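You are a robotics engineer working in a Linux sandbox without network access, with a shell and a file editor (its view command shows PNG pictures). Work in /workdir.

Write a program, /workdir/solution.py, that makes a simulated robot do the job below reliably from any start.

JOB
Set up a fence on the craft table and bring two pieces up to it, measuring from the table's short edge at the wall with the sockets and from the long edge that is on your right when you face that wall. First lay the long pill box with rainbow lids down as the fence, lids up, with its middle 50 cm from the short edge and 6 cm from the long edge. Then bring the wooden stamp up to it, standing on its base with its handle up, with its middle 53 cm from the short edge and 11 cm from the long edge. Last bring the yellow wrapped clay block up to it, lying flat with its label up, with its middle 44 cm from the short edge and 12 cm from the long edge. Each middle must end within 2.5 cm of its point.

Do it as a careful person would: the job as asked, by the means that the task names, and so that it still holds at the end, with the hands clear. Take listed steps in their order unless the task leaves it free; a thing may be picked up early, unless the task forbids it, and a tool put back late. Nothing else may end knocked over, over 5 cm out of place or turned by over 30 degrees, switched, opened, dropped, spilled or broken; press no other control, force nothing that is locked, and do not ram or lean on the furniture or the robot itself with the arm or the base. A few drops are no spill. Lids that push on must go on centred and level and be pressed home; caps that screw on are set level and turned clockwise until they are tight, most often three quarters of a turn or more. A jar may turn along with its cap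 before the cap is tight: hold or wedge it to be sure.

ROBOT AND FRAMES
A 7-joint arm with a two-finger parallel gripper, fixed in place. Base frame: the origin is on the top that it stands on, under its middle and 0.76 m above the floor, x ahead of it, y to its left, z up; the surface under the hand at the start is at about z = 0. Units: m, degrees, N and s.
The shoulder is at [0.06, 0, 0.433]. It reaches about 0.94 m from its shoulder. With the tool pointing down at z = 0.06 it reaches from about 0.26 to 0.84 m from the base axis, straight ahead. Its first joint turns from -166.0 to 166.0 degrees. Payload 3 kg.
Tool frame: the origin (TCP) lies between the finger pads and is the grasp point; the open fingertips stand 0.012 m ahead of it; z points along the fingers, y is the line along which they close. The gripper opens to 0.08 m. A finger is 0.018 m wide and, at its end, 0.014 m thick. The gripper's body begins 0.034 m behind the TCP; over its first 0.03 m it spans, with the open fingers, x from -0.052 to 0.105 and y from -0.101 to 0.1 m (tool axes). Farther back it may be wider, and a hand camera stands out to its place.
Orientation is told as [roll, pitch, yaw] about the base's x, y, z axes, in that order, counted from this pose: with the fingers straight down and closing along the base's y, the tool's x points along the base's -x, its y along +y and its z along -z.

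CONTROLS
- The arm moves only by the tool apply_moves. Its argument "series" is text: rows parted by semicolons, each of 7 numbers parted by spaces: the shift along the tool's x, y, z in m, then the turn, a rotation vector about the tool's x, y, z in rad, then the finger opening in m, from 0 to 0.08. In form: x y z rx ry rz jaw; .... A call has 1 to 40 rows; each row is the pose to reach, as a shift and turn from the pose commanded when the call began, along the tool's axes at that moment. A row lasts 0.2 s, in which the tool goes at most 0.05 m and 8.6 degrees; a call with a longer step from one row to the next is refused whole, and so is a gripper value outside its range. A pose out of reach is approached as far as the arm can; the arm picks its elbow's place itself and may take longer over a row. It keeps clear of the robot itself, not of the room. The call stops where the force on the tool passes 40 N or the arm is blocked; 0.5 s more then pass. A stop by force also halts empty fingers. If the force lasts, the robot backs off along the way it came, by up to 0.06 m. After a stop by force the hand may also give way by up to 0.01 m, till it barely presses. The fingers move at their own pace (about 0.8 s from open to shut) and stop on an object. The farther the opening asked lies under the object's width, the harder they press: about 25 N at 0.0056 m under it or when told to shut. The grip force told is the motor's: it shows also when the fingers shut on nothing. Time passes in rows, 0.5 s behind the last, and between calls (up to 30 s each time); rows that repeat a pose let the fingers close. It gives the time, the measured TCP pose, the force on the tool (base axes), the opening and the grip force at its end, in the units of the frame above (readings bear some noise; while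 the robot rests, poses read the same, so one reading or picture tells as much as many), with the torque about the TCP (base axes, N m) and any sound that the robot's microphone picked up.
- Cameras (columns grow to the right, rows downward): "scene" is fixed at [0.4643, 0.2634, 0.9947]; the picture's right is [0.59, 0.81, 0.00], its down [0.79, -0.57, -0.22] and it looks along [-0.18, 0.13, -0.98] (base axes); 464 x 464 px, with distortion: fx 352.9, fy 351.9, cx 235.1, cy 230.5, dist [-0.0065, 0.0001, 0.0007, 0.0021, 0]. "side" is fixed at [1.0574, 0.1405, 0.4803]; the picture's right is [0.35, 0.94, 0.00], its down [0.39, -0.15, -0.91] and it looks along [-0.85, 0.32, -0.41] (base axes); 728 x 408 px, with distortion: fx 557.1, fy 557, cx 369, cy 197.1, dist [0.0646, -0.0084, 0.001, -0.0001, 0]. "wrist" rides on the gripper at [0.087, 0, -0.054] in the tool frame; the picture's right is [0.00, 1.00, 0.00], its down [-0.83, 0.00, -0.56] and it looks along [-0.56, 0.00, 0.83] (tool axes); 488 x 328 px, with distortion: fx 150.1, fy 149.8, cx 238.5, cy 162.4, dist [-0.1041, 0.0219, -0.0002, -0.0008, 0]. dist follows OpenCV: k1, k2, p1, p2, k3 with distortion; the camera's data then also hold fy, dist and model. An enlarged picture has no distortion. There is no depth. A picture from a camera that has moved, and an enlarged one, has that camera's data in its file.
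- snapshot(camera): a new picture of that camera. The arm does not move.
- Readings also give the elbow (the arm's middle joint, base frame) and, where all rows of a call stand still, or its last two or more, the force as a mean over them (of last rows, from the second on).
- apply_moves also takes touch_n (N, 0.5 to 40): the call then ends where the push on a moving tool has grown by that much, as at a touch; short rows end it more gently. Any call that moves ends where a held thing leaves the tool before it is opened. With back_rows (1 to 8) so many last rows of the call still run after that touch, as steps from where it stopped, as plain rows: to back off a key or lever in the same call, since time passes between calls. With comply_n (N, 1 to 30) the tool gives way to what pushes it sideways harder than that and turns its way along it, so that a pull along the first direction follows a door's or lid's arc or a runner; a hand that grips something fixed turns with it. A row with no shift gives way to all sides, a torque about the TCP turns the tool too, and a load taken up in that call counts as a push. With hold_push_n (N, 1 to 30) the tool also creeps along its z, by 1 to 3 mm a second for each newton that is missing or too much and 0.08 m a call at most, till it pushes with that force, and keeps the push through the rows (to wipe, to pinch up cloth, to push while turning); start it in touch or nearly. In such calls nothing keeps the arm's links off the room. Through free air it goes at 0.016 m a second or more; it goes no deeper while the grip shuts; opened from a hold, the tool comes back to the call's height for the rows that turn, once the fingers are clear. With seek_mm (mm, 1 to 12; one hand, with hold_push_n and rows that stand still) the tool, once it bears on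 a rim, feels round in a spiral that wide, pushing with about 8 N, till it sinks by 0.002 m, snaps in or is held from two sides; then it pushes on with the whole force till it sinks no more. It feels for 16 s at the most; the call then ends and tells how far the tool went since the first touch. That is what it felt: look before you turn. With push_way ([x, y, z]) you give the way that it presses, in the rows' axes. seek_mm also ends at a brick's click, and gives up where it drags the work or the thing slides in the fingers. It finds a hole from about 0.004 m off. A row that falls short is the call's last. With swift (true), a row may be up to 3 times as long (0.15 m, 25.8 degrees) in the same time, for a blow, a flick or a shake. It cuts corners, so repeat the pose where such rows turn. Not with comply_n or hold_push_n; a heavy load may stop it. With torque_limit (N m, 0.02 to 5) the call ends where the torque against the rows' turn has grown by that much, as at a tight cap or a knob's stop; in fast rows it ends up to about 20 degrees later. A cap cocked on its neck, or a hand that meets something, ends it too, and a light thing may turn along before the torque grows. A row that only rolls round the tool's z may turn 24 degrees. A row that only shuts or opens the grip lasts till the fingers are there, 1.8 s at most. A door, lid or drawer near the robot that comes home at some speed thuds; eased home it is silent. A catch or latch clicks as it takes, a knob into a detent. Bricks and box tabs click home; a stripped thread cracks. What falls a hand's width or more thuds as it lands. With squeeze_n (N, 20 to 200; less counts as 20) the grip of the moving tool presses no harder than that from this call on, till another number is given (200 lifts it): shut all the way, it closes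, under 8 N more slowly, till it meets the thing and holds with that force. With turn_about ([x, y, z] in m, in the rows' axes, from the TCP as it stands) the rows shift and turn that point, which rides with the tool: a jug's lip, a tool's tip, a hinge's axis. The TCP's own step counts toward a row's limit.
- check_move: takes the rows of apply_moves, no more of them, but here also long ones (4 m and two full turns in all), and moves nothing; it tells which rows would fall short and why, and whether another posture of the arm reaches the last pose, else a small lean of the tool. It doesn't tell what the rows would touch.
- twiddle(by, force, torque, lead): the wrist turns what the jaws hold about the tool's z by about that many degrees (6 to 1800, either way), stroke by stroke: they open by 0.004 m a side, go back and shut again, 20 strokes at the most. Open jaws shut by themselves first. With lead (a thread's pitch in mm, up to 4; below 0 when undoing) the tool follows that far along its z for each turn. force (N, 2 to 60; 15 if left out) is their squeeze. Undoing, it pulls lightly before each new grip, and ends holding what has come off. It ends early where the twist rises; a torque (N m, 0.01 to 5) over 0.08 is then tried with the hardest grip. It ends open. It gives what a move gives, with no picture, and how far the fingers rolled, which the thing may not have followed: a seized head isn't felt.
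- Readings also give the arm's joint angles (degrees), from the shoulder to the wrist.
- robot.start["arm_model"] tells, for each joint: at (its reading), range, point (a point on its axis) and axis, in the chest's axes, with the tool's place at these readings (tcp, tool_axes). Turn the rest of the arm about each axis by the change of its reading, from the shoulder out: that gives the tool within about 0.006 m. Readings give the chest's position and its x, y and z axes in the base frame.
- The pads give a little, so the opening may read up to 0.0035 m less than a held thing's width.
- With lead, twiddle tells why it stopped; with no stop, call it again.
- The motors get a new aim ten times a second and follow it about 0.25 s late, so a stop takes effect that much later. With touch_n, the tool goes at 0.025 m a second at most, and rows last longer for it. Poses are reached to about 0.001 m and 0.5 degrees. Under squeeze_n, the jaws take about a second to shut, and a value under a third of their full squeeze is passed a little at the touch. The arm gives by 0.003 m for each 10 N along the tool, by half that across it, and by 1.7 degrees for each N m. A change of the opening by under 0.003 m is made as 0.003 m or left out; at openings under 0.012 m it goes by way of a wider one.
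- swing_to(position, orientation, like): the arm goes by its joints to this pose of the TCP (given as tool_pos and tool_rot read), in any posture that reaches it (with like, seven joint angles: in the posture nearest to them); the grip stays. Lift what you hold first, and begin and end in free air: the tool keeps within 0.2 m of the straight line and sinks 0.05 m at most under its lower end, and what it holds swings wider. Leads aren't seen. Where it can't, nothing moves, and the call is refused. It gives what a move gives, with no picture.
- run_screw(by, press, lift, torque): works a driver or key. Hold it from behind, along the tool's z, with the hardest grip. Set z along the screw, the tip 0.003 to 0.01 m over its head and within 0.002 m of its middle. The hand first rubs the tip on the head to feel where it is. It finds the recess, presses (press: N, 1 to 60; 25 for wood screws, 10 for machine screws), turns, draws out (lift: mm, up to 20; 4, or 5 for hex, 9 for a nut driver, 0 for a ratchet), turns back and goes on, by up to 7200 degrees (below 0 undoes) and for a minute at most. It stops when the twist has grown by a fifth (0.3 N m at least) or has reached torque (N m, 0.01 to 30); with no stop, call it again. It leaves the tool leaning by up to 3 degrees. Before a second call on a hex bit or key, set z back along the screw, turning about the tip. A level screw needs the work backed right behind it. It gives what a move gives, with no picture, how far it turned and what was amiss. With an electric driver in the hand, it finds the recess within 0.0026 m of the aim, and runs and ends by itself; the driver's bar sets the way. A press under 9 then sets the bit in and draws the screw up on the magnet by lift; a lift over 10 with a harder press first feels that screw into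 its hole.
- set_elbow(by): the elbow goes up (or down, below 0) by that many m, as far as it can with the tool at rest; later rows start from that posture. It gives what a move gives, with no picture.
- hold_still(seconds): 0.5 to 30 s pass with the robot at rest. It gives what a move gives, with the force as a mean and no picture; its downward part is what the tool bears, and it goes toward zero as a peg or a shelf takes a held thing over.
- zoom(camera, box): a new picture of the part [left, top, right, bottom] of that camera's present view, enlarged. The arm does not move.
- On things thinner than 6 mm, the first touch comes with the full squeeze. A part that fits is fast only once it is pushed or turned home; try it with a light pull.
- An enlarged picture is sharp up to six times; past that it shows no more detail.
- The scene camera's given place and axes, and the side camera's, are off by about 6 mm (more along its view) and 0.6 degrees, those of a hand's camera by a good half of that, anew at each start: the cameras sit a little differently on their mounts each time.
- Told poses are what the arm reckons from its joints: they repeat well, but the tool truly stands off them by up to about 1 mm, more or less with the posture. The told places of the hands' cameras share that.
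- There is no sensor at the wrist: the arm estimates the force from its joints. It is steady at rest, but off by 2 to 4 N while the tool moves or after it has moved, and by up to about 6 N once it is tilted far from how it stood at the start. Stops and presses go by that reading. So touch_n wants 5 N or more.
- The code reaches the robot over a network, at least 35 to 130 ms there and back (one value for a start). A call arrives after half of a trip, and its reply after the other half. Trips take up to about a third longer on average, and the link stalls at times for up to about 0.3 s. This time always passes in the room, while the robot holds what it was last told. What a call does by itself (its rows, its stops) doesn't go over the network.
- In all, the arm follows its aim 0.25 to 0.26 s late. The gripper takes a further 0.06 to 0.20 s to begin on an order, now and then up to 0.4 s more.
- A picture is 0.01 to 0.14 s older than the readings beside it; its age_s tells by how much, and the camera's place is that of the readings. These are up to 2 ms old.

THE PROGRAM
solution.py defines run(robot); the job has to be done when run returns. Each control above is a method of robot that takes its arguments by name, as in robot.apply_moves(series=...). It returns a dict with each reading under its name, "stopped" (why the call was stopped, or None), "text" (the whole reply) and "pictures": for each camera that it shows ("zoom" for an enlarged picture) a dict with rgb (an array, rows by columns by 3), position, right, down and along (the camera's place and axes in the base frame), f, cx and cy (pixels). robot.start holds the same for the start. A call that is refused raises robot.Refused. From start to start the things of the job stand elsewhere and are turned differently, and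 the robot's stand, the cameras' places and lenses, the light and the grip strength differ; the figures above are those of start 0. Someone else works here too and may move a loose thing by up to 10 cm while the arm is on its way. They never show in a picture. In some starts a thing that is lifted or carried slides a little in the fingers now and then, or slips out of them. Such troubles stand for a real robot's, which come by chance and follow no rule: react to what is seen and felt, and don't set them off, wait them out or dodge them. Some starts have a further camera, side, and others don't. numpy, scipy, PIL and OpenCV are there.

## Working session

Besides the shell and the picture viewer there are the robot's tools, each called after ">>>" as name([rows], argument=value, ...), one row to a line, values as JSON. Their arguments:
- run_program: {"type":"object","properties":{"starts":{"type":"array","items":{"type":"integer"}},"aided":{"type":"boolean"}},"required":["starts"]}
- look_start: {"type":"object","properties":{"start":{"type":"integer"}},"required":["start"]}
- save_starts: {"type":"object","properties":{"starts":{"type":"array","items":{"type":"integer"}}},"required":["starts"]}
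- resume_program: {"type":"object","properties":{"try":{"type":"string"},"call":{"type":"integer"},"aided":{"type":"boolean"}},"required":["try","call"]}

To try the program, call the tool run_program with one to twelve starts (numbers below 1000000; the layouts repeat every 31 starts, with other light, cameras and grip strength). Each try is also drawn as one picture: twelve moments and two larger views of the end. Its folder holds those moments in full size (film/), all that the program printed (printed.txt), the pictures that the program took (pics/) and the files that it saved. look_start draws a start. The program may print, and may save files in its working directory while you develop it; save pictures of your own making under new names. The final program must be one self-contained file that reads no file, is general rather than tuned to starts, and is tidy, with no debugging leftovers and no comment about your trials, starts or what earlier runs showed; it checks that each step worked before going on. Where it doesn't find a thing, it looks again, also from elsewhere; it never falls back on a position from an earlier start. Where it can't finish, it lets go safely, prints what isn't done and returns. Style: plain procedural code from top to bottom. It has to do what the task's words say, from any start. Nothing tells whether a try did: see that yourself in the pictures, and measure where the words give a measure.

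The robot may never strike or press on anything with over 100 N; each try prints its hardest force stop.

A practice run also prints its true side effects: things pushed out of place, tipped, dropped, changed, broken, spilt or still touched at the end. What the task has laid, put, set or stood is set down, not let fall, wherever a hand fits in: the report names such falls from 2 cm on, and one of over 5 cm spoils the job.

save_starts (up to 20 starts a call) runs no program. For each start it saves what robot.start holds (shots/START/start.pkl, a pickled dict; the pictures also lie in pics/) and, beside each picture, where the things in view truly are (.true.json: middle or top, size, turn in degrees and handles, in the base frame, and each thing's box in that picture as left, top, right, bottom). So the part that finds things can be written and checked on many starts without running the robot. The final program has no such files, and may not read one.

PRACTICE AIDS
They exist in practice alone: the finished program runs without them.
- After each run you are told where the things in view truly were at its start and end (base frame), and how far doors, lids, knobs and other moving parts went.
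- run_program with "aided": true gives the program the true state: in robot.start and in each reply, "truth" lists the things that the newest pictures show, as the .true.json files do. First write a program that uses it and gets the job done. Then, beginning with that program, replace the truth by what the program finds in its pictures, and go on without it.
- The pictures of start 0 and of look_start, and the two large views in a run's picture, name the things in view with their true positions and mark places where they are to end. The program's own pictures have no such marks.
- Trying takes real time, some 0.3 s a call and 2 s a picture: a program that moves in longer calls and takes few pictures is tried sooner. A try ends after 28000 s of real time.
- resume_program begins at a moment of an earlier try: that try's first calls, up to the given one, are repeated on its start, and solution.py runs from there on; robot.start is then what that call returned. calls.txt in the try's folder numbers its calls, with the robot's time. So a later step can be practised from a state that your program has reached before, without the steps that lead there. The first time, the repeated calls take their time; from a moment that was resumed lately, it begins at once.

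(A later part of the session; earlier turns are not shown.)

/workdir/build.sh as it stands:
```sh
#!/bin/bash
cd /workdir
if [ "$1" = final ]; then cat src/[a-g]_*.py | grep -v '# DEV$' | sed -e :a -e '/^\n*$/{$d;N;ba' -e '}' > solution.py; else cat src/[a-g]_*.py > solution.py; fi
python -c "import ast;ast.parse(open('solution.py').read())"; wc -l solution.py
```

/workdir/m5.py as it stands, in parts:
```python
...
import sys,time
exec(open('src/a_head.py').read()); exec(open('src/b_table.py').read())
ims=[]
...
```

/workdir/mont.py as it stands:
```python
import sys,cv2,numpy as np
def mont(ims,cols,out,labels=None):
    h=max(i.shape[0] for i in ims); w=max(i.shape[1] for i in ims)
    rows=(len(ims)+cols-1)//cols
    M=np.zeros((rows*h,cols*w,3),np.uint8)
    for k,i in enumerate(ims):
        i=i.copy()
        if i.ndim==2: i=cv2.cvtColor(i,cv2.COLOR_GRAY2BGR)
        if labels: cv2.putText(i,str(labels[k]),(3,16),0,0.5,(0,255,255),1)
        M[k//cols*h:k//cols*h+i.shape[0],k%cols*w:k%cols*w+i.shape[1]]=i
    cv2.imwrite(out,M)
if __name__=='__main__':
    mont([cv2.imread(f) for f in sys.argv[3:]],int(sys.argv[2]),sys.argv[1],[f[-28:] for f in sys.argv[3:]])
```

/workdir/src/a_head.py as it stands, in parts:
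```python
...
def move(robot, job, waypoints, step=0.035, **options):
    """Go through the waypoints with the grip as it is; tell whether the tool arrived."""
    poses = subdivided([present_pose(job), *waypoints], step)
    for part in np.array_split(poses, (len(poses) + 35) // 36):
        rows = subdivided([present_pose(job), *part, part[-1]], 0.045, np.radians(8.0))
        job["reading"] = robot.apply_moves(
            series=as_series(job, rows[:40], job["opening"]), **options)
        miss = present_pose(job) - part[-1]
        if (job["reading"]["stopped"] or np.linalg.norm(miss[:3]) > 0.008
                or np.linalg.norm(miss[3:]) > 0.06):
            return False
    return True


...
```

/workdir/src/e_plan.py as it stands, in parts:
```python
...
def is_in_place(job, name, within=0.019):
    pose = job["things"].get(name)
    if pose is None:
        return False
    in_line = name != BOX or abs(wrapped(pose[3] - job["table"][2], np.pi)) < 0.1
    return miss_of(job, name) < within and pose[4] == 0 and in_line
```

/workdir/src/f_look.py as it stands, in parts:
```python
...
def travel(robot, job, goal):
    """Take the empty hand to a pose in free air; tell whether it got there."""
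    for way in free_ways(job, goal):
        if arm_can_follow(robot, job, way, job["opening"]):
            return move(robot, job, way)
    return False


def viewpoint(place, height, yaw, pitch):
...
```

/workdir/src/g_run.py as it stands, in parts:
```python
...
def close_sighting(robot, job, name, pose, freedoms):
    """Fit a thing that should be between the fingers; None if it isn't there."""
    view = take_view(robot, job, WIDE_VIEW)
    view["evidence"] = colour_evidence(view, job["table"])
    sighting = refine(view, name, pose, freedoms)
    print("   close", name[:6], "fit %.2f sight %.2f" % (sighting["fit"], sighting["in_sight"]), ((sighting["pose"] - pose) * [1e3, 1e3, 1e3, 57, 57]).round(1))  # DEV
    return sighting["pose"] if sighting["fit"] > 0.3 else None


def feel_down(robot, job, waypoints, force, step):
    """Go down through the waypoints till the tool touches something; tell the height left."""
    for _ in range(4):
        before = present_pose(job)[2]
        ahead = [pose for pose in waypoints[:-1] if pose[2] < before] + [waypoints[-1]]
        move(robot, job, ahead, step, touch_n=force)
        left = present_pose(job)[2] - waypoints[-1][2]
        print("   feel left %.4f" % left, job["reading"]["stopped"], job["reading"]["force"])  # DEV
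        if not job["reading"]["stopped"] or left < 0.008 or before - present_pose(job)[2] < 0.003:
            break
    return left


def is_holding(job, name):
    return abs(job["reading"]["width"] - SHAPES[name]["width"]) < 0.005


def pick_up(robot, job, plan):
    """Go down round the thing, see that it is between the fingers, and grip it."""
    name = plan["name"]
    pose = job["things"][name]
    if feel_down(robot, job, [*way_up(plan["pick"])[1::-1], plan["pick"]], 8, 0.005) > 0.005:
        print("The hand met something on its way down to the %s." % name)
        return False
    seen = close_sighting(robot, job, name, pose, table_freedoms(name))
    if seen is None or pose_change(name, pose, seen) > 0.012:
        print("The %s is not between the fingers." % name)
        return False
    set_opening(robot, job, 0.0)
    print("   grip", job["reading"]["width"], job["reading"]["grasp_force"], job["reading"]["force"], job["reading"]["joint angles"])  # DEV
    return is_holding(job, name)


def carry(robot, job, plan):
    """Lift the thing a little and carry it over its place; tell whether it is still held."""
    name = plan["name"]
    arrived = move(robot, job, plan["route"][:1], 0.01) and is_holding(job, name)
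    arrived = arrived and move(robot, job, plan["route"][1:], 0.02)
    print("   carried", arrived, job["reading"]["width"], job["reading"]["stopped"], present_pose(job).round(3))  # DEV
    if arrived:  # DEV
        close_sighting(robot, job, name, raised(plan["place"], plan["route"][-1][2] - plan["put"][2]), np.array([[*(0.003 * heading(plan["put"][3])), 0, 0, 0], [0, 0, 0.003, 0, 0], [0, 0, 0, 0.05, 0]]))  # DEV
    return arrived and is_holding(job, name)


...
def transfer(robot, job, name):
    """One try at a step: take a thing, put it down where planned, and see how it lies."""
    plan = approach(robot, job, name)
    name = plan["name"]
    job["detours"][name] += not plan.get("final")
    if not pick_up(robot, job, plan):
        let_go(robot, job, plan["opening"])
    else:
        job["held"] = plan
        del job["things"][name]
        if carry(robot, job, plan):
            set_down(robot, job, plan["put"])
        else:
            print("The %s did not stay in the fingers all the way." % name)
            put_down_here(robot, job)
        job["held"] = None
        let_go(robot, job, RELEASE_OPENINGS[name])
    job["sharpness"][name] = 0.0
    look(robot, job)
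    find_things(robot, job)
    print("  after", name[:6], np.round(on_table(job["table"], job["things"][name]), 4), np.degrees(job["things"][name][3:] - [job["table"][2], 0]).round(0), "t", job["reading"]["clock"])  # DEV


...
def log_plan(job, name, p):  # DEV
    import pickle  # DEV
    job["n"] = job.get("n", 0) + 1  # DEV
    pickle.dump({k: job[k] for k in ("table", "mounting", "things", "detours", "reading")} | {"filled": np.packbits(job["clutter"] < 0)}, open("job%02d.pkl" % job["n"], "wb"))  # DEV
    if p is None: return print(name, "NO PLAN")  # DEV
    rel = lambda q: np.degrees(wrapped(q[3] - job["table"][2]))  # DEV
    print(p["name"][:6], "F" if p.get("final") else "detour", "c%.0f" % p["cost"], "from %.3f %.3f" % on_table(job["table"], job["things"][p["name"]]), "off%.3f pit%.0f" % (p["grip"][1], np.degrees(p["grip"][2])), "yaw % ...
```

View /workdir/runs/007_start2/film.png

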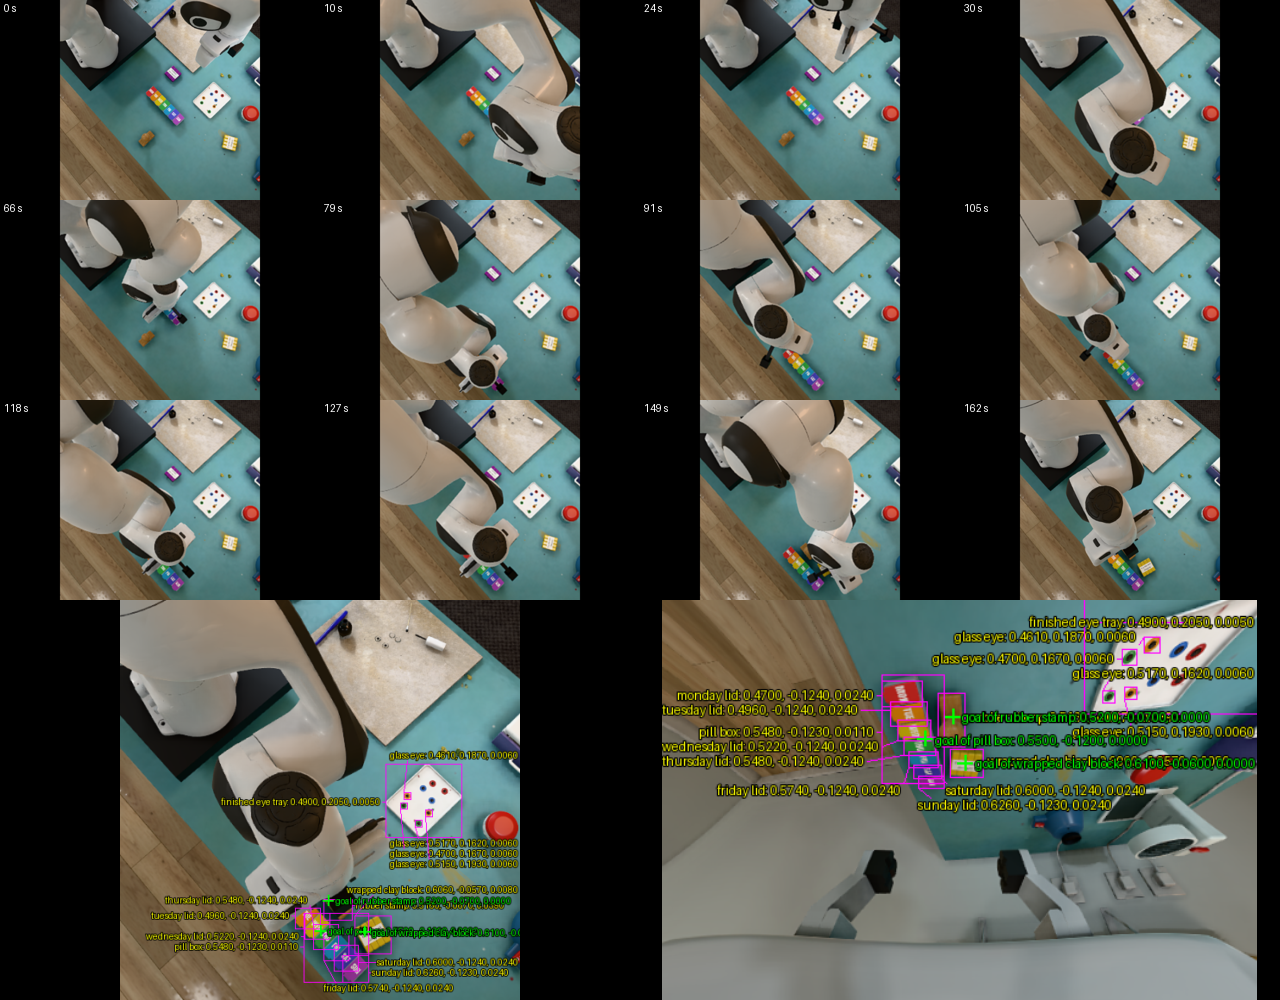

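```bash
cd /workdir/runs/007_start2; ls . film; ls pics | head -70 | tr '\n' ' '; sed -n '1,3p;30,36p' calls.txt | cut -c1-150
```

```text
.:
calls.txt
film
film.png
job01.pkl
job02.pkl
job03.pkl
job04.pkl
pics
printed.txt
solution.py

film:
00_0s.png
01_10s.png
02_24s.png
03_30s.png
04_66s.png
05_79s.png
06_91s.png
07_105s.png
08_118s.png
09_127s.png
10_149s.png
11_162s.png
000_scene.json 000_scene.png 000_side.json 000_side.png 000_wrist.json 000_wrist.png 003_zoom.json 003_zoom.png 007_zoom.json 007_zoom.png 010_zoom.json 010_zoom.png 013_zoom.json 013_zoom.png 017_zoom.json 017_zoom.png 021_zoom.json 021_zoom.png 024_zoom.json 024_zoom.png 027_zoom.json 027_zoom.png 031_zoom.json 031_zoom.png 035_zoom.json 035_zoom.png 042_zoom.json 042_zoom.png 045_zoom.json 045_zoom.png 050_zoom.json 050_zoom.png 057_zoom.json 057_zoom.png 070_zoom.json 070_zoom.png 077_zoom.json 077_zoom.png 080_zoom.json 080_zoom.png 085_zoom.json 085_zoom.png 093_zoom.json 093_zoom.png 100_zoom.json 100_zoom.png 103_zoom.json 103_zoom.png 107_zoom.json 107_zoom.png 114_zoom.json 114_zoom.png 118_zoom.json 118_zoom.png 1 0.1 s check_move
2 2.1 s apply_moves
3 2.2 s zoom
30 29.9 s zoom
31 53.0 s check_move
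32 53.9 s check_move
33 54.9 s apply_moves
34 55.0 s check_move
35 57.8 s apply_moves
36 57.9 s zoom
```

```bash
cd /workdir; python - <<'E'
def sub(f,a,b):
    s=open(f).read(); assert s.count(a)==1,(f,a,s.count(a)); open(f,'w').write(s.replace(a,b))
g='src/g_run.py'
sub(g,'''    print("   close", name[:6], "fit %.2f sight %.2f" % (sighting["fit"], sighting["in_sight"]), ((sighting["pose"] - pose) * [1e3, 1e3, 1e3, 57, 57]).round(1))  # DEV
''','''    log(np.linalg.norm((sighting["pose"] - pose)[:2]) > 0.004 or sighting["fit"] < 0.5, " close", name[:6], "fit %.2f sight %.2f" % (sighting["fit"], sighting["in_sight"]), ((sighting["pose"] - pose) * [1e3, 1e3, 1e3, 57, 57]).round(1))  # DEV
''')
sub(g,'''        print("   feel left %.4f" % left, job["reading"]["stopped"], job["reading"]["force"])  # DEV
''','''        log(left > 0.009, " feel left %.4f" % left, (job["reading"]["stopped"] or "")[:70], job["reading"]["force"])  # DEV
''')
sub(g,'''    print("   grip", job''','''    log(not is_holding(job, name), " grip", job''')
sub(g,'''    print("   carried", arrived''','''    log(not (arrived and is_holding(job, name)), " carried", arrived''')
sub(g,'''    print("  after", name[:6]''','''    log(plan.get("final") and not is_in_place(job, name, 0.012), " after", name[:6]''')
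s=open(g).read()
s+='''def log(loud, *words):  # DEV
    print(*words, file=open("log.txt", "a"))  # DEV
    if loud: print(*words)  # DEV
'''
s=s.replace('''    print(p["name"][:6], "F"''','''    log(p["cost"] > 9 or not p.get("final"), p["name"][:6], "F"''')
open(g,'w').write(s)
sub('src/f_look.py','''            return move(robot, job, way)
    return False
''','''            return move(robot, job, way)
    log(True, " no travel", goal.round(2), job["reading"]["joint angles"])  # DEV
    return False
''')
sub('src/a_head.py','''                or np.linalg.norm(miss[3:]) > 0.06):
''','''                or np.linalg.norm(miss[3:]) > 0.06):
            log("touch_n" not in options, " move short", miss.round(3), job["reading"]["stopped"], job["reading"]["joint angles"])  # DEV
''')
E
./build.sh
```

```text
1327 solution.py
```

>>> run_program(starts=[0,6,7,10,18,19])

```text
start 0: the program ran to its end; ended at 206 s after 109 calls; force stops 0; side effects: none; picture: runs/008_start0/film.png
truly, at the start (base frame, m): pill box middle [0.229, 0.257, 0.011], turned 45.0 degrees; craft table top [0.149, 0.488, 0.0], turned 45.0 degrees; rubber stamp middle [0.279, 0.52, 0.039], turned 135.0 degrees; wrapped clay block middle [0.445, 0.595, 0.008], turned 146.0 degrees; wrapped clay block middle [0.199, 0.453, 0.008], turned 45.0 degrees; sunday lid middle [0.285, 0.312, 0.024], turned to -0.0 degrees (shut 0.0, open 125.0); saturday lid middle [0.267, 0.293, 0.024], turned to -0.0 degrees (shut 0.0, open 125.0); friday lid middle [0.248, 0.275, 0.024], turned to -0.0 degrees (shut 0.0, open 125.0); thursday lid middle [0.23, 0.257, 0.024], turned to -0.0 degrees (shut 0.0, open 125.0); wednesday lid middle [0.211, 0.238, 0.024], turned to -0.0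 degrees (shut 0.0, open 125.0); tuesday lid middle [0.193, 0.22, 0.024], turned to -0.0 degrees (shut 0.0, open 125.0); nail polish bottle middle [-0.038, 0.534, 0.031], turned 21.0 degrees; clay modelling tool middle [-0.035, 0.493, 0.012], turned -38.0 degrees; monday lid middle [0.175, 0.202, 0.024], turned to -0.0 degrees (shut 0.0, open 125.0); ceramic work tile middle [0.014, 0.626, 0.004], turned 45.0 degrees; glass eye middle [0.335, 0.67, 0.006], turned 125.0 degrees
truly, at the end (base frame, m): pill box middle [0.623, 0.506, 0.011], turned 44.0 degrees; craft table top [0.149, 0.488, 0.0], turned 45.0 degrees; rubber stamp middle [0.55, 0.525, 0.039], turned -139.0 degrees; wrapped clay block middle [0.61, 0.603, 0.008], turned -150.0 degrees; tuesday lid middle [0.586, 0.469, 0.024], turned to -0.0 degrees (shut 0.0, open 125.0); monday lid middle [0.568, 0.451, 0.024], turned to -0.0 degrees (shut 0.0, open 125.0); wednesday lid middle [0.605, 0.487, 0.024], turned to -0.0 degrees (shut 0.0, open 125.0); thursday lid middle [0.624, 0.505, 0.024], turned to -0.0 degrees (shut 0.0, open 125.0); friday lid middle [0.643, 0.523, 0.024], turned to -0.0 degrees (shut 0.0, open 125.0); saturday lid middle [0.662, 0.541, 0.024], turned to -0.0 degrees (shut 0.0, open 125.0); sunday lid middle [0.68, 0.559, 0.024], turned to -0.0 degrees (shut 0.0, open 125.0); glass eye middle [0.392, 0.692, 0.006], turned 85.0 degrees; glass eye middle [0.356, 0.662, 0.006], turned 45.0 degrees; glass eye middle [0.335, 0.67, 0.006], turned 125.0 degrees; glass eye middle [0.37, 0.712, 0.006], turned 165.0 degrees; finished eye tray middle [0.343, 0.703, 0.005], turned 45.0 degrees
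truly, parts that move: sunday lid turns from 0 (shut) to 125 (open) degrees: -0 at the start, -0 to -0 on the way, -0 at the end; saturday lid turns from 0 (shut) to 125 (open) degrees: -0 at the start, -0 to -0 on the way, -0 at the end; friday lid turns from 0 (shut) to 125 (open) degrees: -0 at the start, -0 to -0 on the way, -0 at the end; thursday lid turns from 0 (shut) to 125 (open) degrees: -0 at the start, -0 to 0.4 on the way, -0 at the end; wednesday lid turns from 0 (shut) to 125 (open) degrees: -0 at the start, -0 to -0 on the way, -0 at the end; tuesday lid turns from 0 (shut) to 125 (open) degrees: -0 at the start, -0 to -0 on the way, -0 at the end; monday lid turns from 0 (shut) to 125 (open) degrees: -0 at the start, -0 to -0 on the way, -0 at the end; dial turns from 0 (shut) to 355 (open) degrees: 0 at the start, 0 to 0 on the way, 0 at the end
 feel left 0.0094 stopped in row 5: the force on the tool changed by as much as was aske [-0.6, 0.1, 1.9]
 after pill b [0.498  0.0467] [-1.  0.] t 88.5
 move short [-0.204 -0.012  0.002  1.446  0.   ] stopped in row 5: the held thing left the tool; the commanded pose is now the measured one [47.0, 43.2, 12.2, 113.8, -19.8, 25.0, -53.7]
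 carried False 0.0 stopped in row 5: the held thing left the tool; the commanded pose is now the measured one [0.349 0.514 0.086 2.231 0.   ]
The stamp did not stay in the fingers all the way.
 after stamp [0.6858 0.2657] [4. 0.] t 116.9
 feel left 0.0123 stopped in row 4: the force on the tool changed by as much as was aske [-1.4, 0.4, 2.4]
yellow F c10 from 0.561 0.235 off-0.005 pit20 yaw 100>-180 op 0.08 to 0.440 0.125 lift 0.025 3
yellow F c9 from 0.561 0.235 off0.000 pit20 yaw 100>165 op 0.08 to 0.440 0.125 lift 0.025 3
 feel left 0.0127 stopped in row 5: the force on the tool changed by as much as was aske [-0.6, 0.8, 0.8]
The pill box is 1.3 cm from its point.
The stamp is 0.7 cm from its point.
The yellow clay block is 0.5 cm from its point.

start 6: the program ran to its end; ended at 119 s after 104 calls; force stops 10, the hardest at 42 N; side effects: none; picture: runs/008_start6/film.png
truly, at the start (base frame, m): pill box middle [0.429, -0.313, 0.011], turned -45.0 degrees; craft table top [0.276, -0.007, 0.0], turned -45.0 degrees; rubber stamp middle [0.504, -0.617, 0.039], turned 45.0 degrees; wrapped clay block middle [0.633, -0.589, 0.008], turned -36.0 degrees; glass eye middle [0.491, -0.176, 0.006], turned 115.0 degrees; glass eye middle [0.511, -0.166, 0.006], turned -165.0 degrees; glass eye middle [0.458, -0.194, 0.006], turned 35.0 degrees; clay offcut middle [0.538, -0.092, 0.002], turned -25.0 degrees; glass eye middle [0.535, -0.181, 0.006], turned -125.0 degrees; glass eye middle [0.508, -0.202, 0.006], turned 155.0 degrees; finished eye tray middle [0.491, -0.202, 0.005], turned -45.0 degrees; glass eye middle [0.45, -0.214, 0.006], turned -45.0 degrees; clay offcut middle [0.568, -0.095, 0.002], turned 45.0 degrees; glass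 eye middle [0.5, -0.228, 0.006], turned 75.0 degrees; wrapped clay block middle [0.355, -0.171, 0.008], turned -45.0 degrees; glass eye middle [0.48, -0.25, 0.006], turned -5.0 degrees
truly, at the end (base frame, m): pill box middle [0.298, -0.478, 0.011], turned -46.0 degrees; craft table top [0.276, -0.007, 0.0], turned -45.0 degrees; rubber stamp middle [0.504, -0.617, 0.039], turned 45.0 degrees; wrapped clay block middle [0.633, -0.589, 0.008], turned -36.0 degrees; bead jar middle [0.608, -0.735, 0.331], turned -45.0 degrees; sunday lid middle [0.352, -0.535, 0.024], turned to -0.0 degrees (shut 0.0, open 125.0); wrapped clay block middle [0.687, -0.635, 0.308], turned -131.0 degrees; mixer switch middle [0.656, -0.5, 0.021], turned to -12.0 degrees (shut -12.0, open 12.0); saturday lid middle [0.334, -0.516, 0.024], turned to -0.0 degrees (shut 0.0, open 125.0); friday lid middle [0.316, -0.497, 0.024], turned to -0.0 degrees (shut 0.0, open 125.0); mixer cup middle [0.704, -0.456, 0.063], slid to -0.0 (shut 0.0, open 0.004); thursday lid middle [0.298, -0.479, 0.024], turned to -0.0 degrees (shut 0.0, open 125.0); polish mixer middle [0.694, -0.465, 0.027], turned -45.0 degrees; wrapped clay block middle [0.781, -0.633, 0.308], turned -127.0 degrees; wednesday lid middle [0.279, -0.46, 0.024], turned to -0.0 degrees (shut 0.0, open 125.0); tuesday lid middle [0.261, -0.442, 0.024], turned to -0.0 degrees (shut 0.0, open 125.0)
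truly, parts that move: thirty second key slides from 0 (shut) to 2 (open) mm: -0 at the start, -0 to -0 on the way, -0 at the end; dial turns from 0 (shut) to 355 (open) degrees: 0 at the start, 0 to 0 on the way, 0 at the end; sixty second key slides from 0 (shut) to 2 (open) mm: -0 at the start, -0 to -0 on the way, -0 at the end; tuesday lid turns from 0 (shut) to 125 (open) degrees: -0 at the start, -0 to -0 on the way, -0 at the end; wednesday lid turns from 0 (shut) to 125 (open) degrees: -0 at the start, -0 to -0 on the way, -0 at the end; monday lid turns from 0 (shut) to 125 (open) degrees: -0 at the start, -0 to -0 on the way, -0 at the end; thursday lid turns from 0 (shut) to 125 (open) degrees: -0 at the start, -0 to -0 on the way, -0 at the end; friday lid turns from 0 (shut) to 125 (open) degrees: -0 at the start, -0 to 0.5 on the way, -0 at the end
limit at 40 N (the readings are from after the stop); the commanded pose is now the measured one [-61.9, 57.8, 11.0, 68.6, -10.9, 54.9, -118.0]
 move short [-0.002  0.005 -0.001  0.283  0.01 ] stopped in row 3: the force on the tool passed its limit at 40 N (the readings are from after the stop); the commanded pose is now the measured one [-60.5, 57.0, 9.1, 70.2, -10.0, 52.8, -109.7]
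 move short [-0.001  0.005 -0.002  0.24   0.009] stopped in row 2: the force on the tool passed its limit at 40 N (the readings are from after the stop); the commanded pose is now the measured one [-60.1, 57.1, 8.7, 70.0, -9.5, 52.8, -107.4]
 move short [-0.001  0.002 -0.001  0.09   0.012] stopped in row 3: the force on the tool passed its limit at 40 N (the readings are from after the stop); the commanded pose is now the measured one [-59.2, 56.9, 7.2, 70.2, -8.0, 51.7, -99.6]
 move short [ 0.     0.004 -0.001  0.125  0.012] stopped in row 2: the force on the tool passed its limit at 40 N (the readings are from after the stop); the commanded pose is now the measured one [-59.2, 57.0, 7.4, 70.0, -8.4, 52.4, -101.2]
 move short [ 0.002  0.005 -0.001  0.097  0.01 ] stopped in row 2: the force on the tool passed its limit at 42 N (the readings are from after the stop); the commanded pose is now the measured one [-59.0, 56.8, 7.2, 70.5, -8.0, 51.9, -99.7]
 move short [ 0.002  0.005 -0.002  0.067  0.012] stopped in row 2: the force on the tool passed its limit at 40 N (the readings are from after the stop); the commanded pose is now the measured one [-58.6, 57.0, 6.8, 70.1, -7.8, 52.1, -98.0]
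 move short [ 0.003  0.005 -0.002  0.023  0.012] stopped in row 2: the force on the tool passed its limit at 40 N (the readings are from after the stop); the commanded pose is now the measured one [-58.4, 56.8, 6.4, 70.6, -7.4, 51.2, -95.7]
 move short [ 0.002  0.005 -0.002  0.022  0.009] stopped in row 2: the force on the tool passed its limit at 40 N (the readings are from after the stop); the commanded pose is now the measured one [-58.4, 56.9, 6.5, 70.3, -7.2, 51.6, -95.7]
 move short [ 0.002  0.005 -0.002  0.022  0.007] stopped in row 2: the force on the tool passed its limit at 40 N (the readings are from after the stop); the commanded pose is now the measured one [-58.4, 57.0, 6.5, 70.1, -7.2, 51.9, -95.8]
Stopped: no safe way was found to move the stamp.
The pill box is 0.8 cm from its point.
Not done: the stamp is not in its place.
Not done: the yellow clay block is not in its place.

start 7: the program ran to its end; ended at 185 s after 102 calls; force stops 0; side effects: none; picture: runs/008_start7/film.png
truly, at the start (base frame, m): pill box middle [0.319, 0.068, 0.011], turned 0.0 degrees; craft table top [0.15, 0.24, 0.0], turned 0.0 degrees; rubber stamp middle [0.337, 0.14, 0.039], turned 90.0 degrees; wrapped clay block middle [0.513, 0.068, 0.008], turned -1.0 degrees; dial middle [0.58, 0.31, 0.048], turned to 0.0 degrees (shut 0.0, open 355.0); glass eye middle [0.457, 0.3, 0.006], turned -80.0 degrees; glass eye middle [0.452, 0.267, 0.006], turned -160.0 degrees; glass eye middle [0.428, 0.294, 0.006], turned -120.0 degrees; glass eye middle [0.465, 0.243, 0.006], turned 120.0 degrees; glass eye middle [0.422, 0.272, 0.006], turned 160.0 degrees; finished eye tray middle [0.44, 0.255, 0.005], turned 0.0 degrees; kitchen timer middle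 [0.58, 0.31, 0.017], turned 0.0 degrees; thirty second key middle [0.5, 0.497, 0.075], slid to -0.0 (shut 0.0, open 0.002); glass eye middle [0.467, 0.212, 0.006], turned 40.0 degrees; glass eye middle [0.411, 0.237, 0.006], turned 80.0 degrees; glass eye middle [0.42, 0.217, 0.006], turned 0.0 degrees
truly, at the end (base frame, m): pill box middle [0.5, -0.073, 0.011], turned -1.0 degrees; craft table top [0.15, 0.24, 0.0], turned 0.0 degrees; rubber stamp middle [0.469, -0.018, 0.039], turned 179.0 degrees; wrapped clay block middle [0.56, -0.005, 0.008], turned -15.0 degrees; tuesday lid middle [0.448, -0.073, 0.024], turned to -0.0 degrees (shut 0.0, open 125.0); wednesday lid middle [0.474, -0.074, 0.024], turned to -0.0 degrees (shut 0.0, open 125.0); monday lid middle [0.422, -0.073, 0.024], turned to -0.0 degrees (shut 0.0, open 125.0); thursday lid middle [0.5, -0.074, 0.024], turned to -0.0 degrees (shut 0.0, open 125.0); friday lid middle [0.526, -0.074, 0.024], turned to -0.0 degrees (shut 0.0, open 125.0); saturday lid middle [0.552, -0.074, 0.024], turned to -0.0 degrees (shut 0.0, open 125.0); sunday lid middle [0.578, -0.075, 0.024], turned to -0.0 degrees (shut 0.0, open 125.0); glass eye middle [0.467, 0.212, 0.006], turned 40.0 degrees; glass eye middle [0.42, 0.217, 0.006], turned 0.0 degrees; glass eye middle [0.411, 0.237, 0.006], turned 80.0 degrees; glass eye middle [0.465, 0.243, 0.006], turned 120.0 degrees; finished eye tray middle [0.44, 0.255, 0.005], turned 0.0 degrees
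truly, parts that move: dial turns from 0 (shut) to 355 (open) degrees: 0 at the start, 0 to 0 on the way, 0 at the end; thirty second key slides from 0 (shut) to 2 (open) mm: -0 at the start, -0 to -0 on the way, -0 at the end; sunday lid turns from 0 (shut) to 125 (open) degrees: -0 at the start, -0 to -0 on the way, -0 at the end; saturday lid turns from 0 (shut) to 125 (open) degrees: -0 at the start, -0 to -0 on the way, -0 at the end; friday lid turns from 0 (shut) to 125 (open) degrees: -0 at the start, -0 to -0 on the way, -0 at the end; thursday lid turns from 0 (shut) to 125 (open) degrees: -0 at the start, -0 to -0 on the way, -0 at the end; wednesday lid turns from 0 (shut) to 125 (open) degrees: -0 at the start, -0 to -0 on the way, -0 at the end; tuesday lid turns from 0 (shut) to 125 (open) degrees: -0 at the start, -0 to -0 on the way, -0 at the end
 close stamp fit 0.86 sight 0.89 [-4.1  0.  -5.6  1.8  0. ]
 feel left 0.0126 stopped in row 24: the force on the tool changed by as much as was ask [-0.1, -0.5, 1.4]
 feel left 0.0127 stopped in row 2: the force on the tool changed by as much as was aske [0.3, -2.1, 2.0]
The hand met something on its way down to the yellow clay block.
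The yellow clay block is no longer where it was.
 after yellow [0.5535 0.2063] [-2.  0.] t 141.3
The pill box is 0.3 cm from its point.
The stamp is 0.3 cm from its point.
The yellow clay block is 0.5 cm from its point.

start 10: the program ran to its end; ended at 155 s after 87 calls; force stops 0; side effects: none; picture: runs/008_start10/film.png
truly, at the start (base frame, m): pill box middle [0.261, 0.018, 0.011], turned 0.0 degrees; rubber stamp middle [0.698, 0.036, 0.039], turned 90.0 degrees; wrapped clay block middle [0.526, 0.074, 0.008], turned -106.0 degrees; glass eye middle [0.47, 0.217, 0.006], turned 0.0 degrees; glass eye middle [0.461, 0.237, 0.006], turned 80.0 degrees; glass eye middle [0.517, 0.212, 0.006], turned 40.0 degrees; glass eye middle [0.515, 0.243, 0.006], turned 120.0 degrees; finished eye tray middle [0.49, 0.255, 0.005], turned 0.0 degrees; glass eye middle [0.472, 0.272, 0.006], turned 160.0 degrees; glass eye middle [0.502, 0.267, 0.006], turned -160.0 degrees; glass eye middle [0.478, 0.294, 0.006], turned -120.0 degrees; glass eye middle [0.507, 0.3, 0.006], turned -80.0 degrees; dial middle [0.63, 0.31, 0.048], turned to 0.0 degrees (shut 0.0, open 355.0); sunday lid middle [0.339, 0.017, 0.024], turned to -0.0 degrees (shut 0.0, open 125.0); saturday lid middle [0.313, 0.017, 0.024], turned to -0.0 degrees (shut 0.0, open 125.0); wrapped clay block middle [0.258, 0.18, 0.008], turned 0.0 degrees
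truly, at the end (base frame, m): pill box middle [0.548, -0.073, 0.011], turned 0.0 degrees; craft table top [0.2, 0.24, 0.0], turned 0.0 degrees; rubber stamp middle [0.515, -0.019, 0.039], turned -179.0 degrees; wrapped clay block middle [0.608, -0.004, 0.008], turned -105.0 degrees; tuesday lid middle [0.496, -0.074, 0.024], turned to -0.0 degrees (shut 0.0, open 125.0); wednesday lid middle [0.522, -0.074, 0.024], turned to -0.0 degrees (shut 0.0, open 125.0); monday lid middle [0.47, -0.074, 0.024], turned to -0.0 degrees (shut 0.0, open 125.0); thursday lid middle [0.548, -0.074, 0.024], turned to 0.0 degrees (shut 0.0, open 125.0); friday lid middle [0.574, -0.074, 0.024], turned to -0.0 degrees (shut 0.0, open 125.0); saturday lid middle [0.6, -0.074, 0.024], turned to -0.0 degrees (shut 0.0, open 125.0); sunday lid middle [0.626, -0.074, 0.024], turned to -0.0 degrees (shut 0.0, open 125.0); glass eye middle [0.517, 0.212, 0.006], turned 40.0 degrees; glass eye middle [0.47, 0.217, 0.006], turned 0.0 degrees; glass eye middle [0.461, 0.237, 0.006], turned 80.0 degrees; glass eye middle [0.515, 0.243, 0.006], turned 120.0 degrees; finished eye tray middle [0.49, 0.255, 0.005], turned 0.0 degrees
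truly, parts that move: dial turns from 0 (shut) to 355 (open) degrees: 0 at the start, 0 to 0 on the way, 0 at the end; sunday lid turns from 0 (shut) to 125 (open) degrees: -0 at the start, -0 to -0 on the way, -0 at the end; saturday lid turns from 0 (shut) to 125 (open) degrees: -0 at the start, -0 to -0 on the way, -0 at the end; friday lid turns from 0 (shut) to 125 (open) degrees: -0 at the start, -0 to -0 on the way, -0 at the end; thursday lid turns from 0 (shut) to 125 (open) degrees: -0 at the start, -0 to -0 on the way, 0 at the end; wednesday lid turns from 0 (shut) to 125 (open) degrees: -0 at the start, -0 to -0 on the way, -0 at the end; tuesday lid turns from 0 (shut) to 125 (open) degrees: -0 at the start, -0 to -0 on the way, -0 at the end; mixer switch turns from -12 (shut) to 12 (open) degrees: -12 at the start, -12 to -12 on the way, -12 at the end
 close stamp fit 0.89 sight 0.88 [ 4.1  0.  -4.9 -2.5  0. ]
The pill box is 0.3 cm from its point.
The stamp is 0.4 cm from its point.
The yellow clay block is 0.5 cm from its point.

start 18: the program ran to its end; ended at 230 s after 163 calls; force stops 0; side effects: none; picture: runs/008_start18/film.png
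truly, at the start (base frame, m): pill box middle [0.27, -0.065, 0.011], turned 0.0 degrees; craft table top [0.3, 0.19, 0.0], turned 0.0 degrees; rubber stamp middle [0.698, 0.03, 0.039], turned 90.0 degrees; wrapped clay block middle [0.763, 0.154, 0.008], turned -86.0 degrees; sunday lid middle [0.348, -0.066, 0.024], turned to -0.0 degrees (shut 0.0, open 125.0); saturday lid middle [0.322, -0.066, 0.024], turned to -0.0 degrees (shut 0.0, open 125.0); friday lid middle [0.296, -0.066, 0.024], turned to -0.0 degrees (shut 0.0, open 125.0); thursday lid middle [0.27, -0.066, 0.024], turned to -0.0 degrees (shut 0.0, open 125.0); wednesday lid middle [0.244, -0.066, 0.024], turned to -0.0 degrees (shut 0.0, open 125.0); tuesday lid middle [0.218, -0.066, 0.024], turned to -0.0 degrees (shut 0.0, open 125.0); monday lid middle [0.192, -0.066, 0.024], turned to -0.0 degrees (shut 0.0, open 125.0); wrapped clay block middle [0.4, 0.186, 0.008], turned 0.0 degrees; glass eye middle [0.57, 0.167, 0.006], turned 0.0 degrees; glass eye middle [0.561, 0.187, 0.006], turned 80.0 degrees; glass eye middle [0.617, 0.162, 0.006], turned 40.0 degrees; glass eye middle [0.615, 0.193, 0.006], turned 120.0 degrees
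truly, at the end (base frame, m): pill box middle [0.647, -0.124, 0.011], turned 0.0 degrees; craft table top [0.3, 0.19, 0.0], turned 0.0 degrees; rubber stamp middle [0.615, -0.071, 0.039], turned 179.0 degrees; wrapped clay block middle [0.706, -0.054, 0.008], turned -102.0 degrees; tuesday lid middle [0.595, -0.125, 0.024], turned to -0.0 degrees (shut 0.0, open 125.0); wednesday lid middle [0.621, -0.125, 0.024], turned to -0.0 degrees (shut 0.0, open 125.0); monday lid middle [0.569, -0.125, 0.024], turned to -0.0 degrees (shut 0.0, open 125.0); thursday lid middle [0.647, -0.125, 0.024], turned to -0.0 degrees (shut 0.0, open 125.0); friday lid middle [0.673, -0.125, 0.024], turned to -0.0 degrees (shut 0.0, open 125.0); saturday lid middle [0.699, -0.125, 0.024], turned to -0.0 degrees (shut 0.0, open 125.0); sunday lid middle [0.725, -0.125, 0.024], turned to -0.0 degrees (shut 0.0, open 125.0); glass eye middle [0.617, 0.162, 0.006], turned 40.0 degrees; glass eye middle [0.57, 0.167, 0.006], turned 0.0 degrees; glass eye middle [0.561, 0.187, 0.006], turned 80.0 degrees; glass eye middle [0.615, 0.193, 0.006], turned 120.0 degrees; finished eye tray middle [0.59, 0.205, 0.005], turned 0.0 degrees
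truly, parts that move: sunday lid turns from 0 (shut) to 125 (open) degrees: -0 at the start, -0 to -0 on the way, -0 at the end; saturday lid turns from 0 (shut) to 125 (open) degrees: -0 at the start, -0 to -0 on the way, -0 at the end; friday lid turns from 0 (shut) to 125 (open) degrees: -0 at the start, -0 to -0 on the way, -0 at the end; thursday lid turns from 0 (shut) to 125 (open) degrees: -0 at the start, -0 to -0 on the way, -0 at the end; wednesday lid turns from 0 (shut) to 125 (open) degrees: -0 at the start, -0 to -0 on the way, -0 at the end; tuesday lid turns from 0 (shut) to 125 (open) degrees: -0 at the start, -0 to -0 on the way, -0 at the end; monday lid turns from 0 (shut) to 125 (open) degrees: -0 at the start, -0 to -0 on the way, -0 at the end; mixer switch turns from -12 (shut) to 12 (open) degrees: -12 at the start, -12 to -12 on the way, -12 at the end
 close stamp fit 0.84 sight 0.90 [-7.9 -0.  -6.  -0.3  0. ]
yellow F c37 from 0.384 0.332 off0.030 pit0 yaw 4>75 op 0.08 to 0.440 0.124 lift 0.025 3
 no travel [ 0.75  0.17  0.2  -1.09  0.  ] [-48.3, 35.7, 39.5, 122.2, -39.1, 35.6, -161.3]
yellow detour c26 from 0.383 0.332 off-0.025 pit-25 yaw 94>90 op 0.08 to 0.420 0.280 lift 0.040 2
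 close yellow fit 0.93 sight 0.75 [-0.   4.1  0.  -0.   0. ]
The pill box is 0.4 cm from its point.
The stamp is 0.3 cm from its point.
The yellow clay block is 0.7 cm from its point.

start 19: the program ran to its end; ended at 152 s after 92 calls; force stops 0; side effects: none; picture: runs/008_start19/film.png
truly, at the start (base frame, m): pill box middle [0.127, 0.398, 0.011], turned 45.0 degrees; craft table top [0.042, 0.311, 0.0], turned 45.0 degrees; rubber stamp middle [0.356, 0.134, 0.039], turned 135.0 degrees; wrapped clay block middle [0.571, 0.48, 0.008], turned 163.0 degrees; glass eye middle [0.25, 0.486, 0.006], turned 45.0 degrees; glass eye middle [0.286, 0.516, 0.006], turned 85.0 degrees; sunday lid middle [0.182, 0.453, 0.024], turned to -0.0 degrees (shut 0.0, open 125.0); glass eye middle [0.229, 0.494, 0.006], turned 125.0 degrees; saturday lid middle [0.164, 0.434, 0.024], turned to -0.0 degrees (shut 0.0, open 125.0); friday lid middle [0.146, 0.416, 0.024], turned to -0.0 degrees (shut 0.0, open 125.0); glass eye middle [0.264, 0.536, 0.006], turned 165.0 degrees; thursday lid middle [0.127, 0.397, 0.024], turned to -0.0 degrees (shut 0.0, open 125.0); finished eye tray middle [0.237, 0.527, 0.005], turned 45.0 degrees; wednesday lid middle [0.109, 0.379, 0.024], turned to -0.0 degrees (shut 0.0, open 125.0); glass eye middle [0.237, 0.544, 0.006], turned -115.0 degrees; glass eye middle [0.212, 0.526, 0.006], turned -155.0 degrees
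truly, at the end (base frame, m): pill box middle [0.509, 0.335, 0.011], turned 45.0 degrees; craft table top [0.042, 0.311, 0.0], turned 45.0 degrees; rubber stamp middle [0.449, 0.353, 0.039], turned 49.0 degrees; wrapped clay block middle [0.504, 0.427, 0.008], turned -149.0 degrees; tuesday lid middle [0.473, 0.297, 0.024], turned to -0.0 degrees (shut 0.0, open 125.0); wednesday lid middle [0.491, 0.316, 0.024], turned to -0.0 degrees (shut 0.0, open 125.0); monday lid middle [0.455, 0.279, 0.024], turned to -0.0 degrees (shut 0.0, open 125.0); thursday lid middle [0.51, 0.334, 0.024], turned to -0.0 degrees (shut 0.0, open 125.0); friday lid middle [0.528, 0.353, 0.024], turned to -0.0 degrees (shut 0.0, open 125.0); saturday lid middle [0.546, 0.371, 0.024], turned to -0.0 degrees (shut 0.0, open 125.0); sunday lid middle [0.564, 0.39, 0.024], turned to -0.0 degrees (shut 0.0, open 125.0); glass eye middle [0.286, 0.516, 0.006], turned 85.0 degrees; glass eye middle [0.25, 0.486, 0.006], turned 45.0 degrees; glass eye middle [0.229, 0.494, 0.006], turned 125.0 degrees; glass eye middle [0.264, 0.536, 0.006], turned 165.0 degrees; finished eye tray middle [0.237, 0.527, 0.005], turned 45.0 degrees
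truly, parts that move: sunday lid turns from 0 (shut) to 125 (open) degrees: -0 at the start, -0 to -0 on the way, -0 at the end; saturday lid turns from 0 (shut) to 125 (open) degrees: -0 at the start, -0 to -0 on the way, -0 at the end; friday lid turns from 0 (shut) to 125 (open) degrees: -0 at the start, -0 to -0 on the way, -0 at the end; thursday lid turns from 0 (shut) to 125 (open) degrees: -0 at the start, -0 to -0 on the way, -0 at the end; wednesday lid turns from 0 (shut) to 125 (open) degrees: -0 at the start, -0 to -0 on the way, -0 at the end; tuesday lid turns from 0 (shut) to 125 (open) degrees: -0 at the start, -0 to -0 on the way, -0 at the end; mixer switch turns from -12 (shut) to 12 (open) degrees: -12 at the start, -12 to -12 on the way, -12 at the end; mixer cup slides from 0 (shut) to 4 (open) mm: -0 at the start, -0 to -0 on the way, -0 at the end
 close stamp fit 0.87 sight 0.88 [ 3.   7.3 -4.5  6.   0. ]
The pill box is 0.3 cm from its point.
The stamp is 0.2 cm from its point.
The yellow clay block is 0.5 cm from its point.
```

```bash
cd /workdir/runs; cat 008_start0/log.txt | cut -c1-170; echo; cut -c1-120 008_start6/log.txt | sed -n '8,13p'; ls 008_start6/film; ls 008_start6/pics | grep -v zoom; cd ..; python - <<'E'
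from dev import *
import glob
fs=sorted(glob.glob('runs/008_start6/film/*.png'))
mont([cv2.imread(fs[-2]),cv2.imread(fs[-1])],2,'viz/a.png')
E
```

```text
pill b F c1 from 0.952 0.150 off0.000 pit0 yaw -180>-180 op 0.074 to 0.500 0.056 lift 0.025 2
 feel left -0.0009  [-0.9, -1.5, 3.3]
 close pill b fit 0.82 sight 0.96 [0.  0.5 0.  0.  0. ]
 grip 0.0418 24.6 [2.7, 0.3, 1.7] [73.7, 46.3, -22.9, 153.8, -44.0, -23.7, -126.0]
 carried True 0.0421 None [ 6.140e-01  5.120e-01  3.800e-02  3.925e+00 -3.000e-03]
 close pill b fit 0.74 sight 0.91 [ 1.6  1.6 -4.1  0.7  0. ]
 feel left 0.0001  [0.8, 1.0, 0.2]
 move short [ 0.001  0.     0.009 -0.     0.003] stopped in row 5: the force on the tool changed by as much as was asked; the commanded pose now lies on the row's line, a
 feel left 0.0094 stopped in row 5: the force on the tool changed by as much as was aske [-0.6, 0.1, 1.9]
 move short [ 0.001  0.     0.009 -0.     0.003] stopped in row 4: the force on the tool changed by as much as was asked; the commanded pose now lies on the row's line, a
 feel left 0.0088 stopped in row 4: the force on the tool changed by as much as was aske [0.4, 0.0, 1.2]
 after pill b [0.498  0.0467] [-1.  0.] t 88.5
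stamp F c2 from 0.731 0.301 off0.000 pit0 yaw 86>0 op 0.07 to 0.533 0.110 lift 0.025 3
 feel left -0.0001  [0.5, 1.1, 2.7]
 close stamp fit 0.72 sight 1.00 [-1.5  0.   0.  -1.   0. ]
 grip 0.0302 24.7 [0.5, 1.0, 2.8] [54.1, 44.6, 10.8, 117.2, -22.7, 20.2, -51.0]
 move short [-0.204 -0.012  0.002  1.446  0.   ] stopped in row 5: the held thing left the tool; the commanded pose is now the measured one [47.0, 43.2, 12.2, 113.8, -19.
 carried False 0.0 stopped in row 5: the held thing left the tool; the commanded pose is now the measured one [0.349 0.514 0.086 2.231 0.   ]
 after stamp [0.6858 0.2657] [4. 0.] t 116.9
stamp F c2 from 0.686 0.266 off0.000 pit0 yaw -86>0 op 0.07 to 0.533 0.110 lift 0.025 2
 feel left 0.0000  [-0.2, 0.0, 1.9]
 close stamp fit 0.74 sight 1.00 [ 0.5 -1.   0.   1.   0. ]
 grip 0.0302 24.8 [-0.4, 0.0, 2.0] [71.9, 47.2, -8.5, 110.7, 16.2, 23.0, 89.2]
 carried True 0.0302 None [ 0.554  0.525  0.084  0.78  -0.009]
 close stamp fit 0.88 sight 0.89 [  1.6   1.6 -11.3  -7.1   0. ]
 feel left 0.0001  [-0.8, 1.2, 2.0]
 move short [0.    0.    0.012 0.003 0.   ] stopped in row 4: the force on the tool changed by as much as was asked; the commanded pose now lies on the row's line, as far
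 feel left 0.0123 stopped in row 4: the force on the tool changed by as much as was aske [-1.4, 0.4, 2.4]
 after stamp [0.5346 0.1128] [89.  0.] t 149.9
yellow F c10 from 0.561 0.235 off-0.005 pit20 yaw 100>-180 op 0.08 to 0.440 0.125 lift 0.025 3
yellow F c9 from 0.561 0.235 off0.000 pit20 yaw 100>165 op 0.08 to 0.440 0.125 lift 0.025 3
 feel left -0.0004  [0.0, 0.5, 2.3]
 close yellow fit 0.81 sight 1.00 [ 1. -1.  0.  0.  0.]
 grip 0.0515 24.5 [0.2, 0.2, 2.3] [53.2, 69.6, 10.2, 71.1, -41.7, 48.7, -58.5]
 carried True 0.0515 None [0.61  0.6   0.041 3.66  0.349]
 close yellow fit 0.69 sight 0.88 [-1.  -0.6 -7.9 -2.8  0. ]
 move short [-0.     0.001  0.001 -0.004  0.002] stopped in row 5: the force on the tool changed by as much as was asked; the commanded pose now lies on the row's line, a
 feel left 0.0013 stopped in row 5: the force on the tool changed by as much as was aske [-1.1, 0.5, 1.9]
 move short [ 0.     0.001  0.013 -0.004  0.   ] stopped in row 5: the force on the tool changed by as much as was asked; the commanded pose now lies on the row's line, a
 feel left 0.0127 stopped in row 5: the force on the tool changed by as much as was aske [-0.6, 0.8, 0.8]
 after yellow [0.4402 0.1251] [-15.   0.] t 197.5

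 move short [ 0.     0.     0.008  0.    -0.007] stopped in row 5: the force on the tool changed by as much as was asked
 feel left 0.0081 stopped in row 5: the force on the tool changed by as much as was aske [2.1, 1.6, 0.2]
 move short [ 0.     0.     0.008  0.    -0.003] stopped in row 2: the force on the tool changed by as much as was asked
 feel left 0.0083 stopped in row 2: the force on the tool changed by as much as was aske [0.7, 0.5, 1.1]
 after pill b [0.5    0.0517] [359.   0.] t 80.9
stamp F c3 from 0.255 0.098 off0.000 pit0 yaw 112>22 op 0.07 to 0.533 0.110 lift 0.025 3
00_0s.png
01_11s.png
02_19s.png
03_30s.png
04_53s.png
05_72s.png
06_78s.png
07_89s.png
08_95s.png
09_106s.png
10_113s.png
11_119s.png
000_scene.json
000_scene.png
000_side.json
000_side.png
000_wrist.json
000_wrist.png
```

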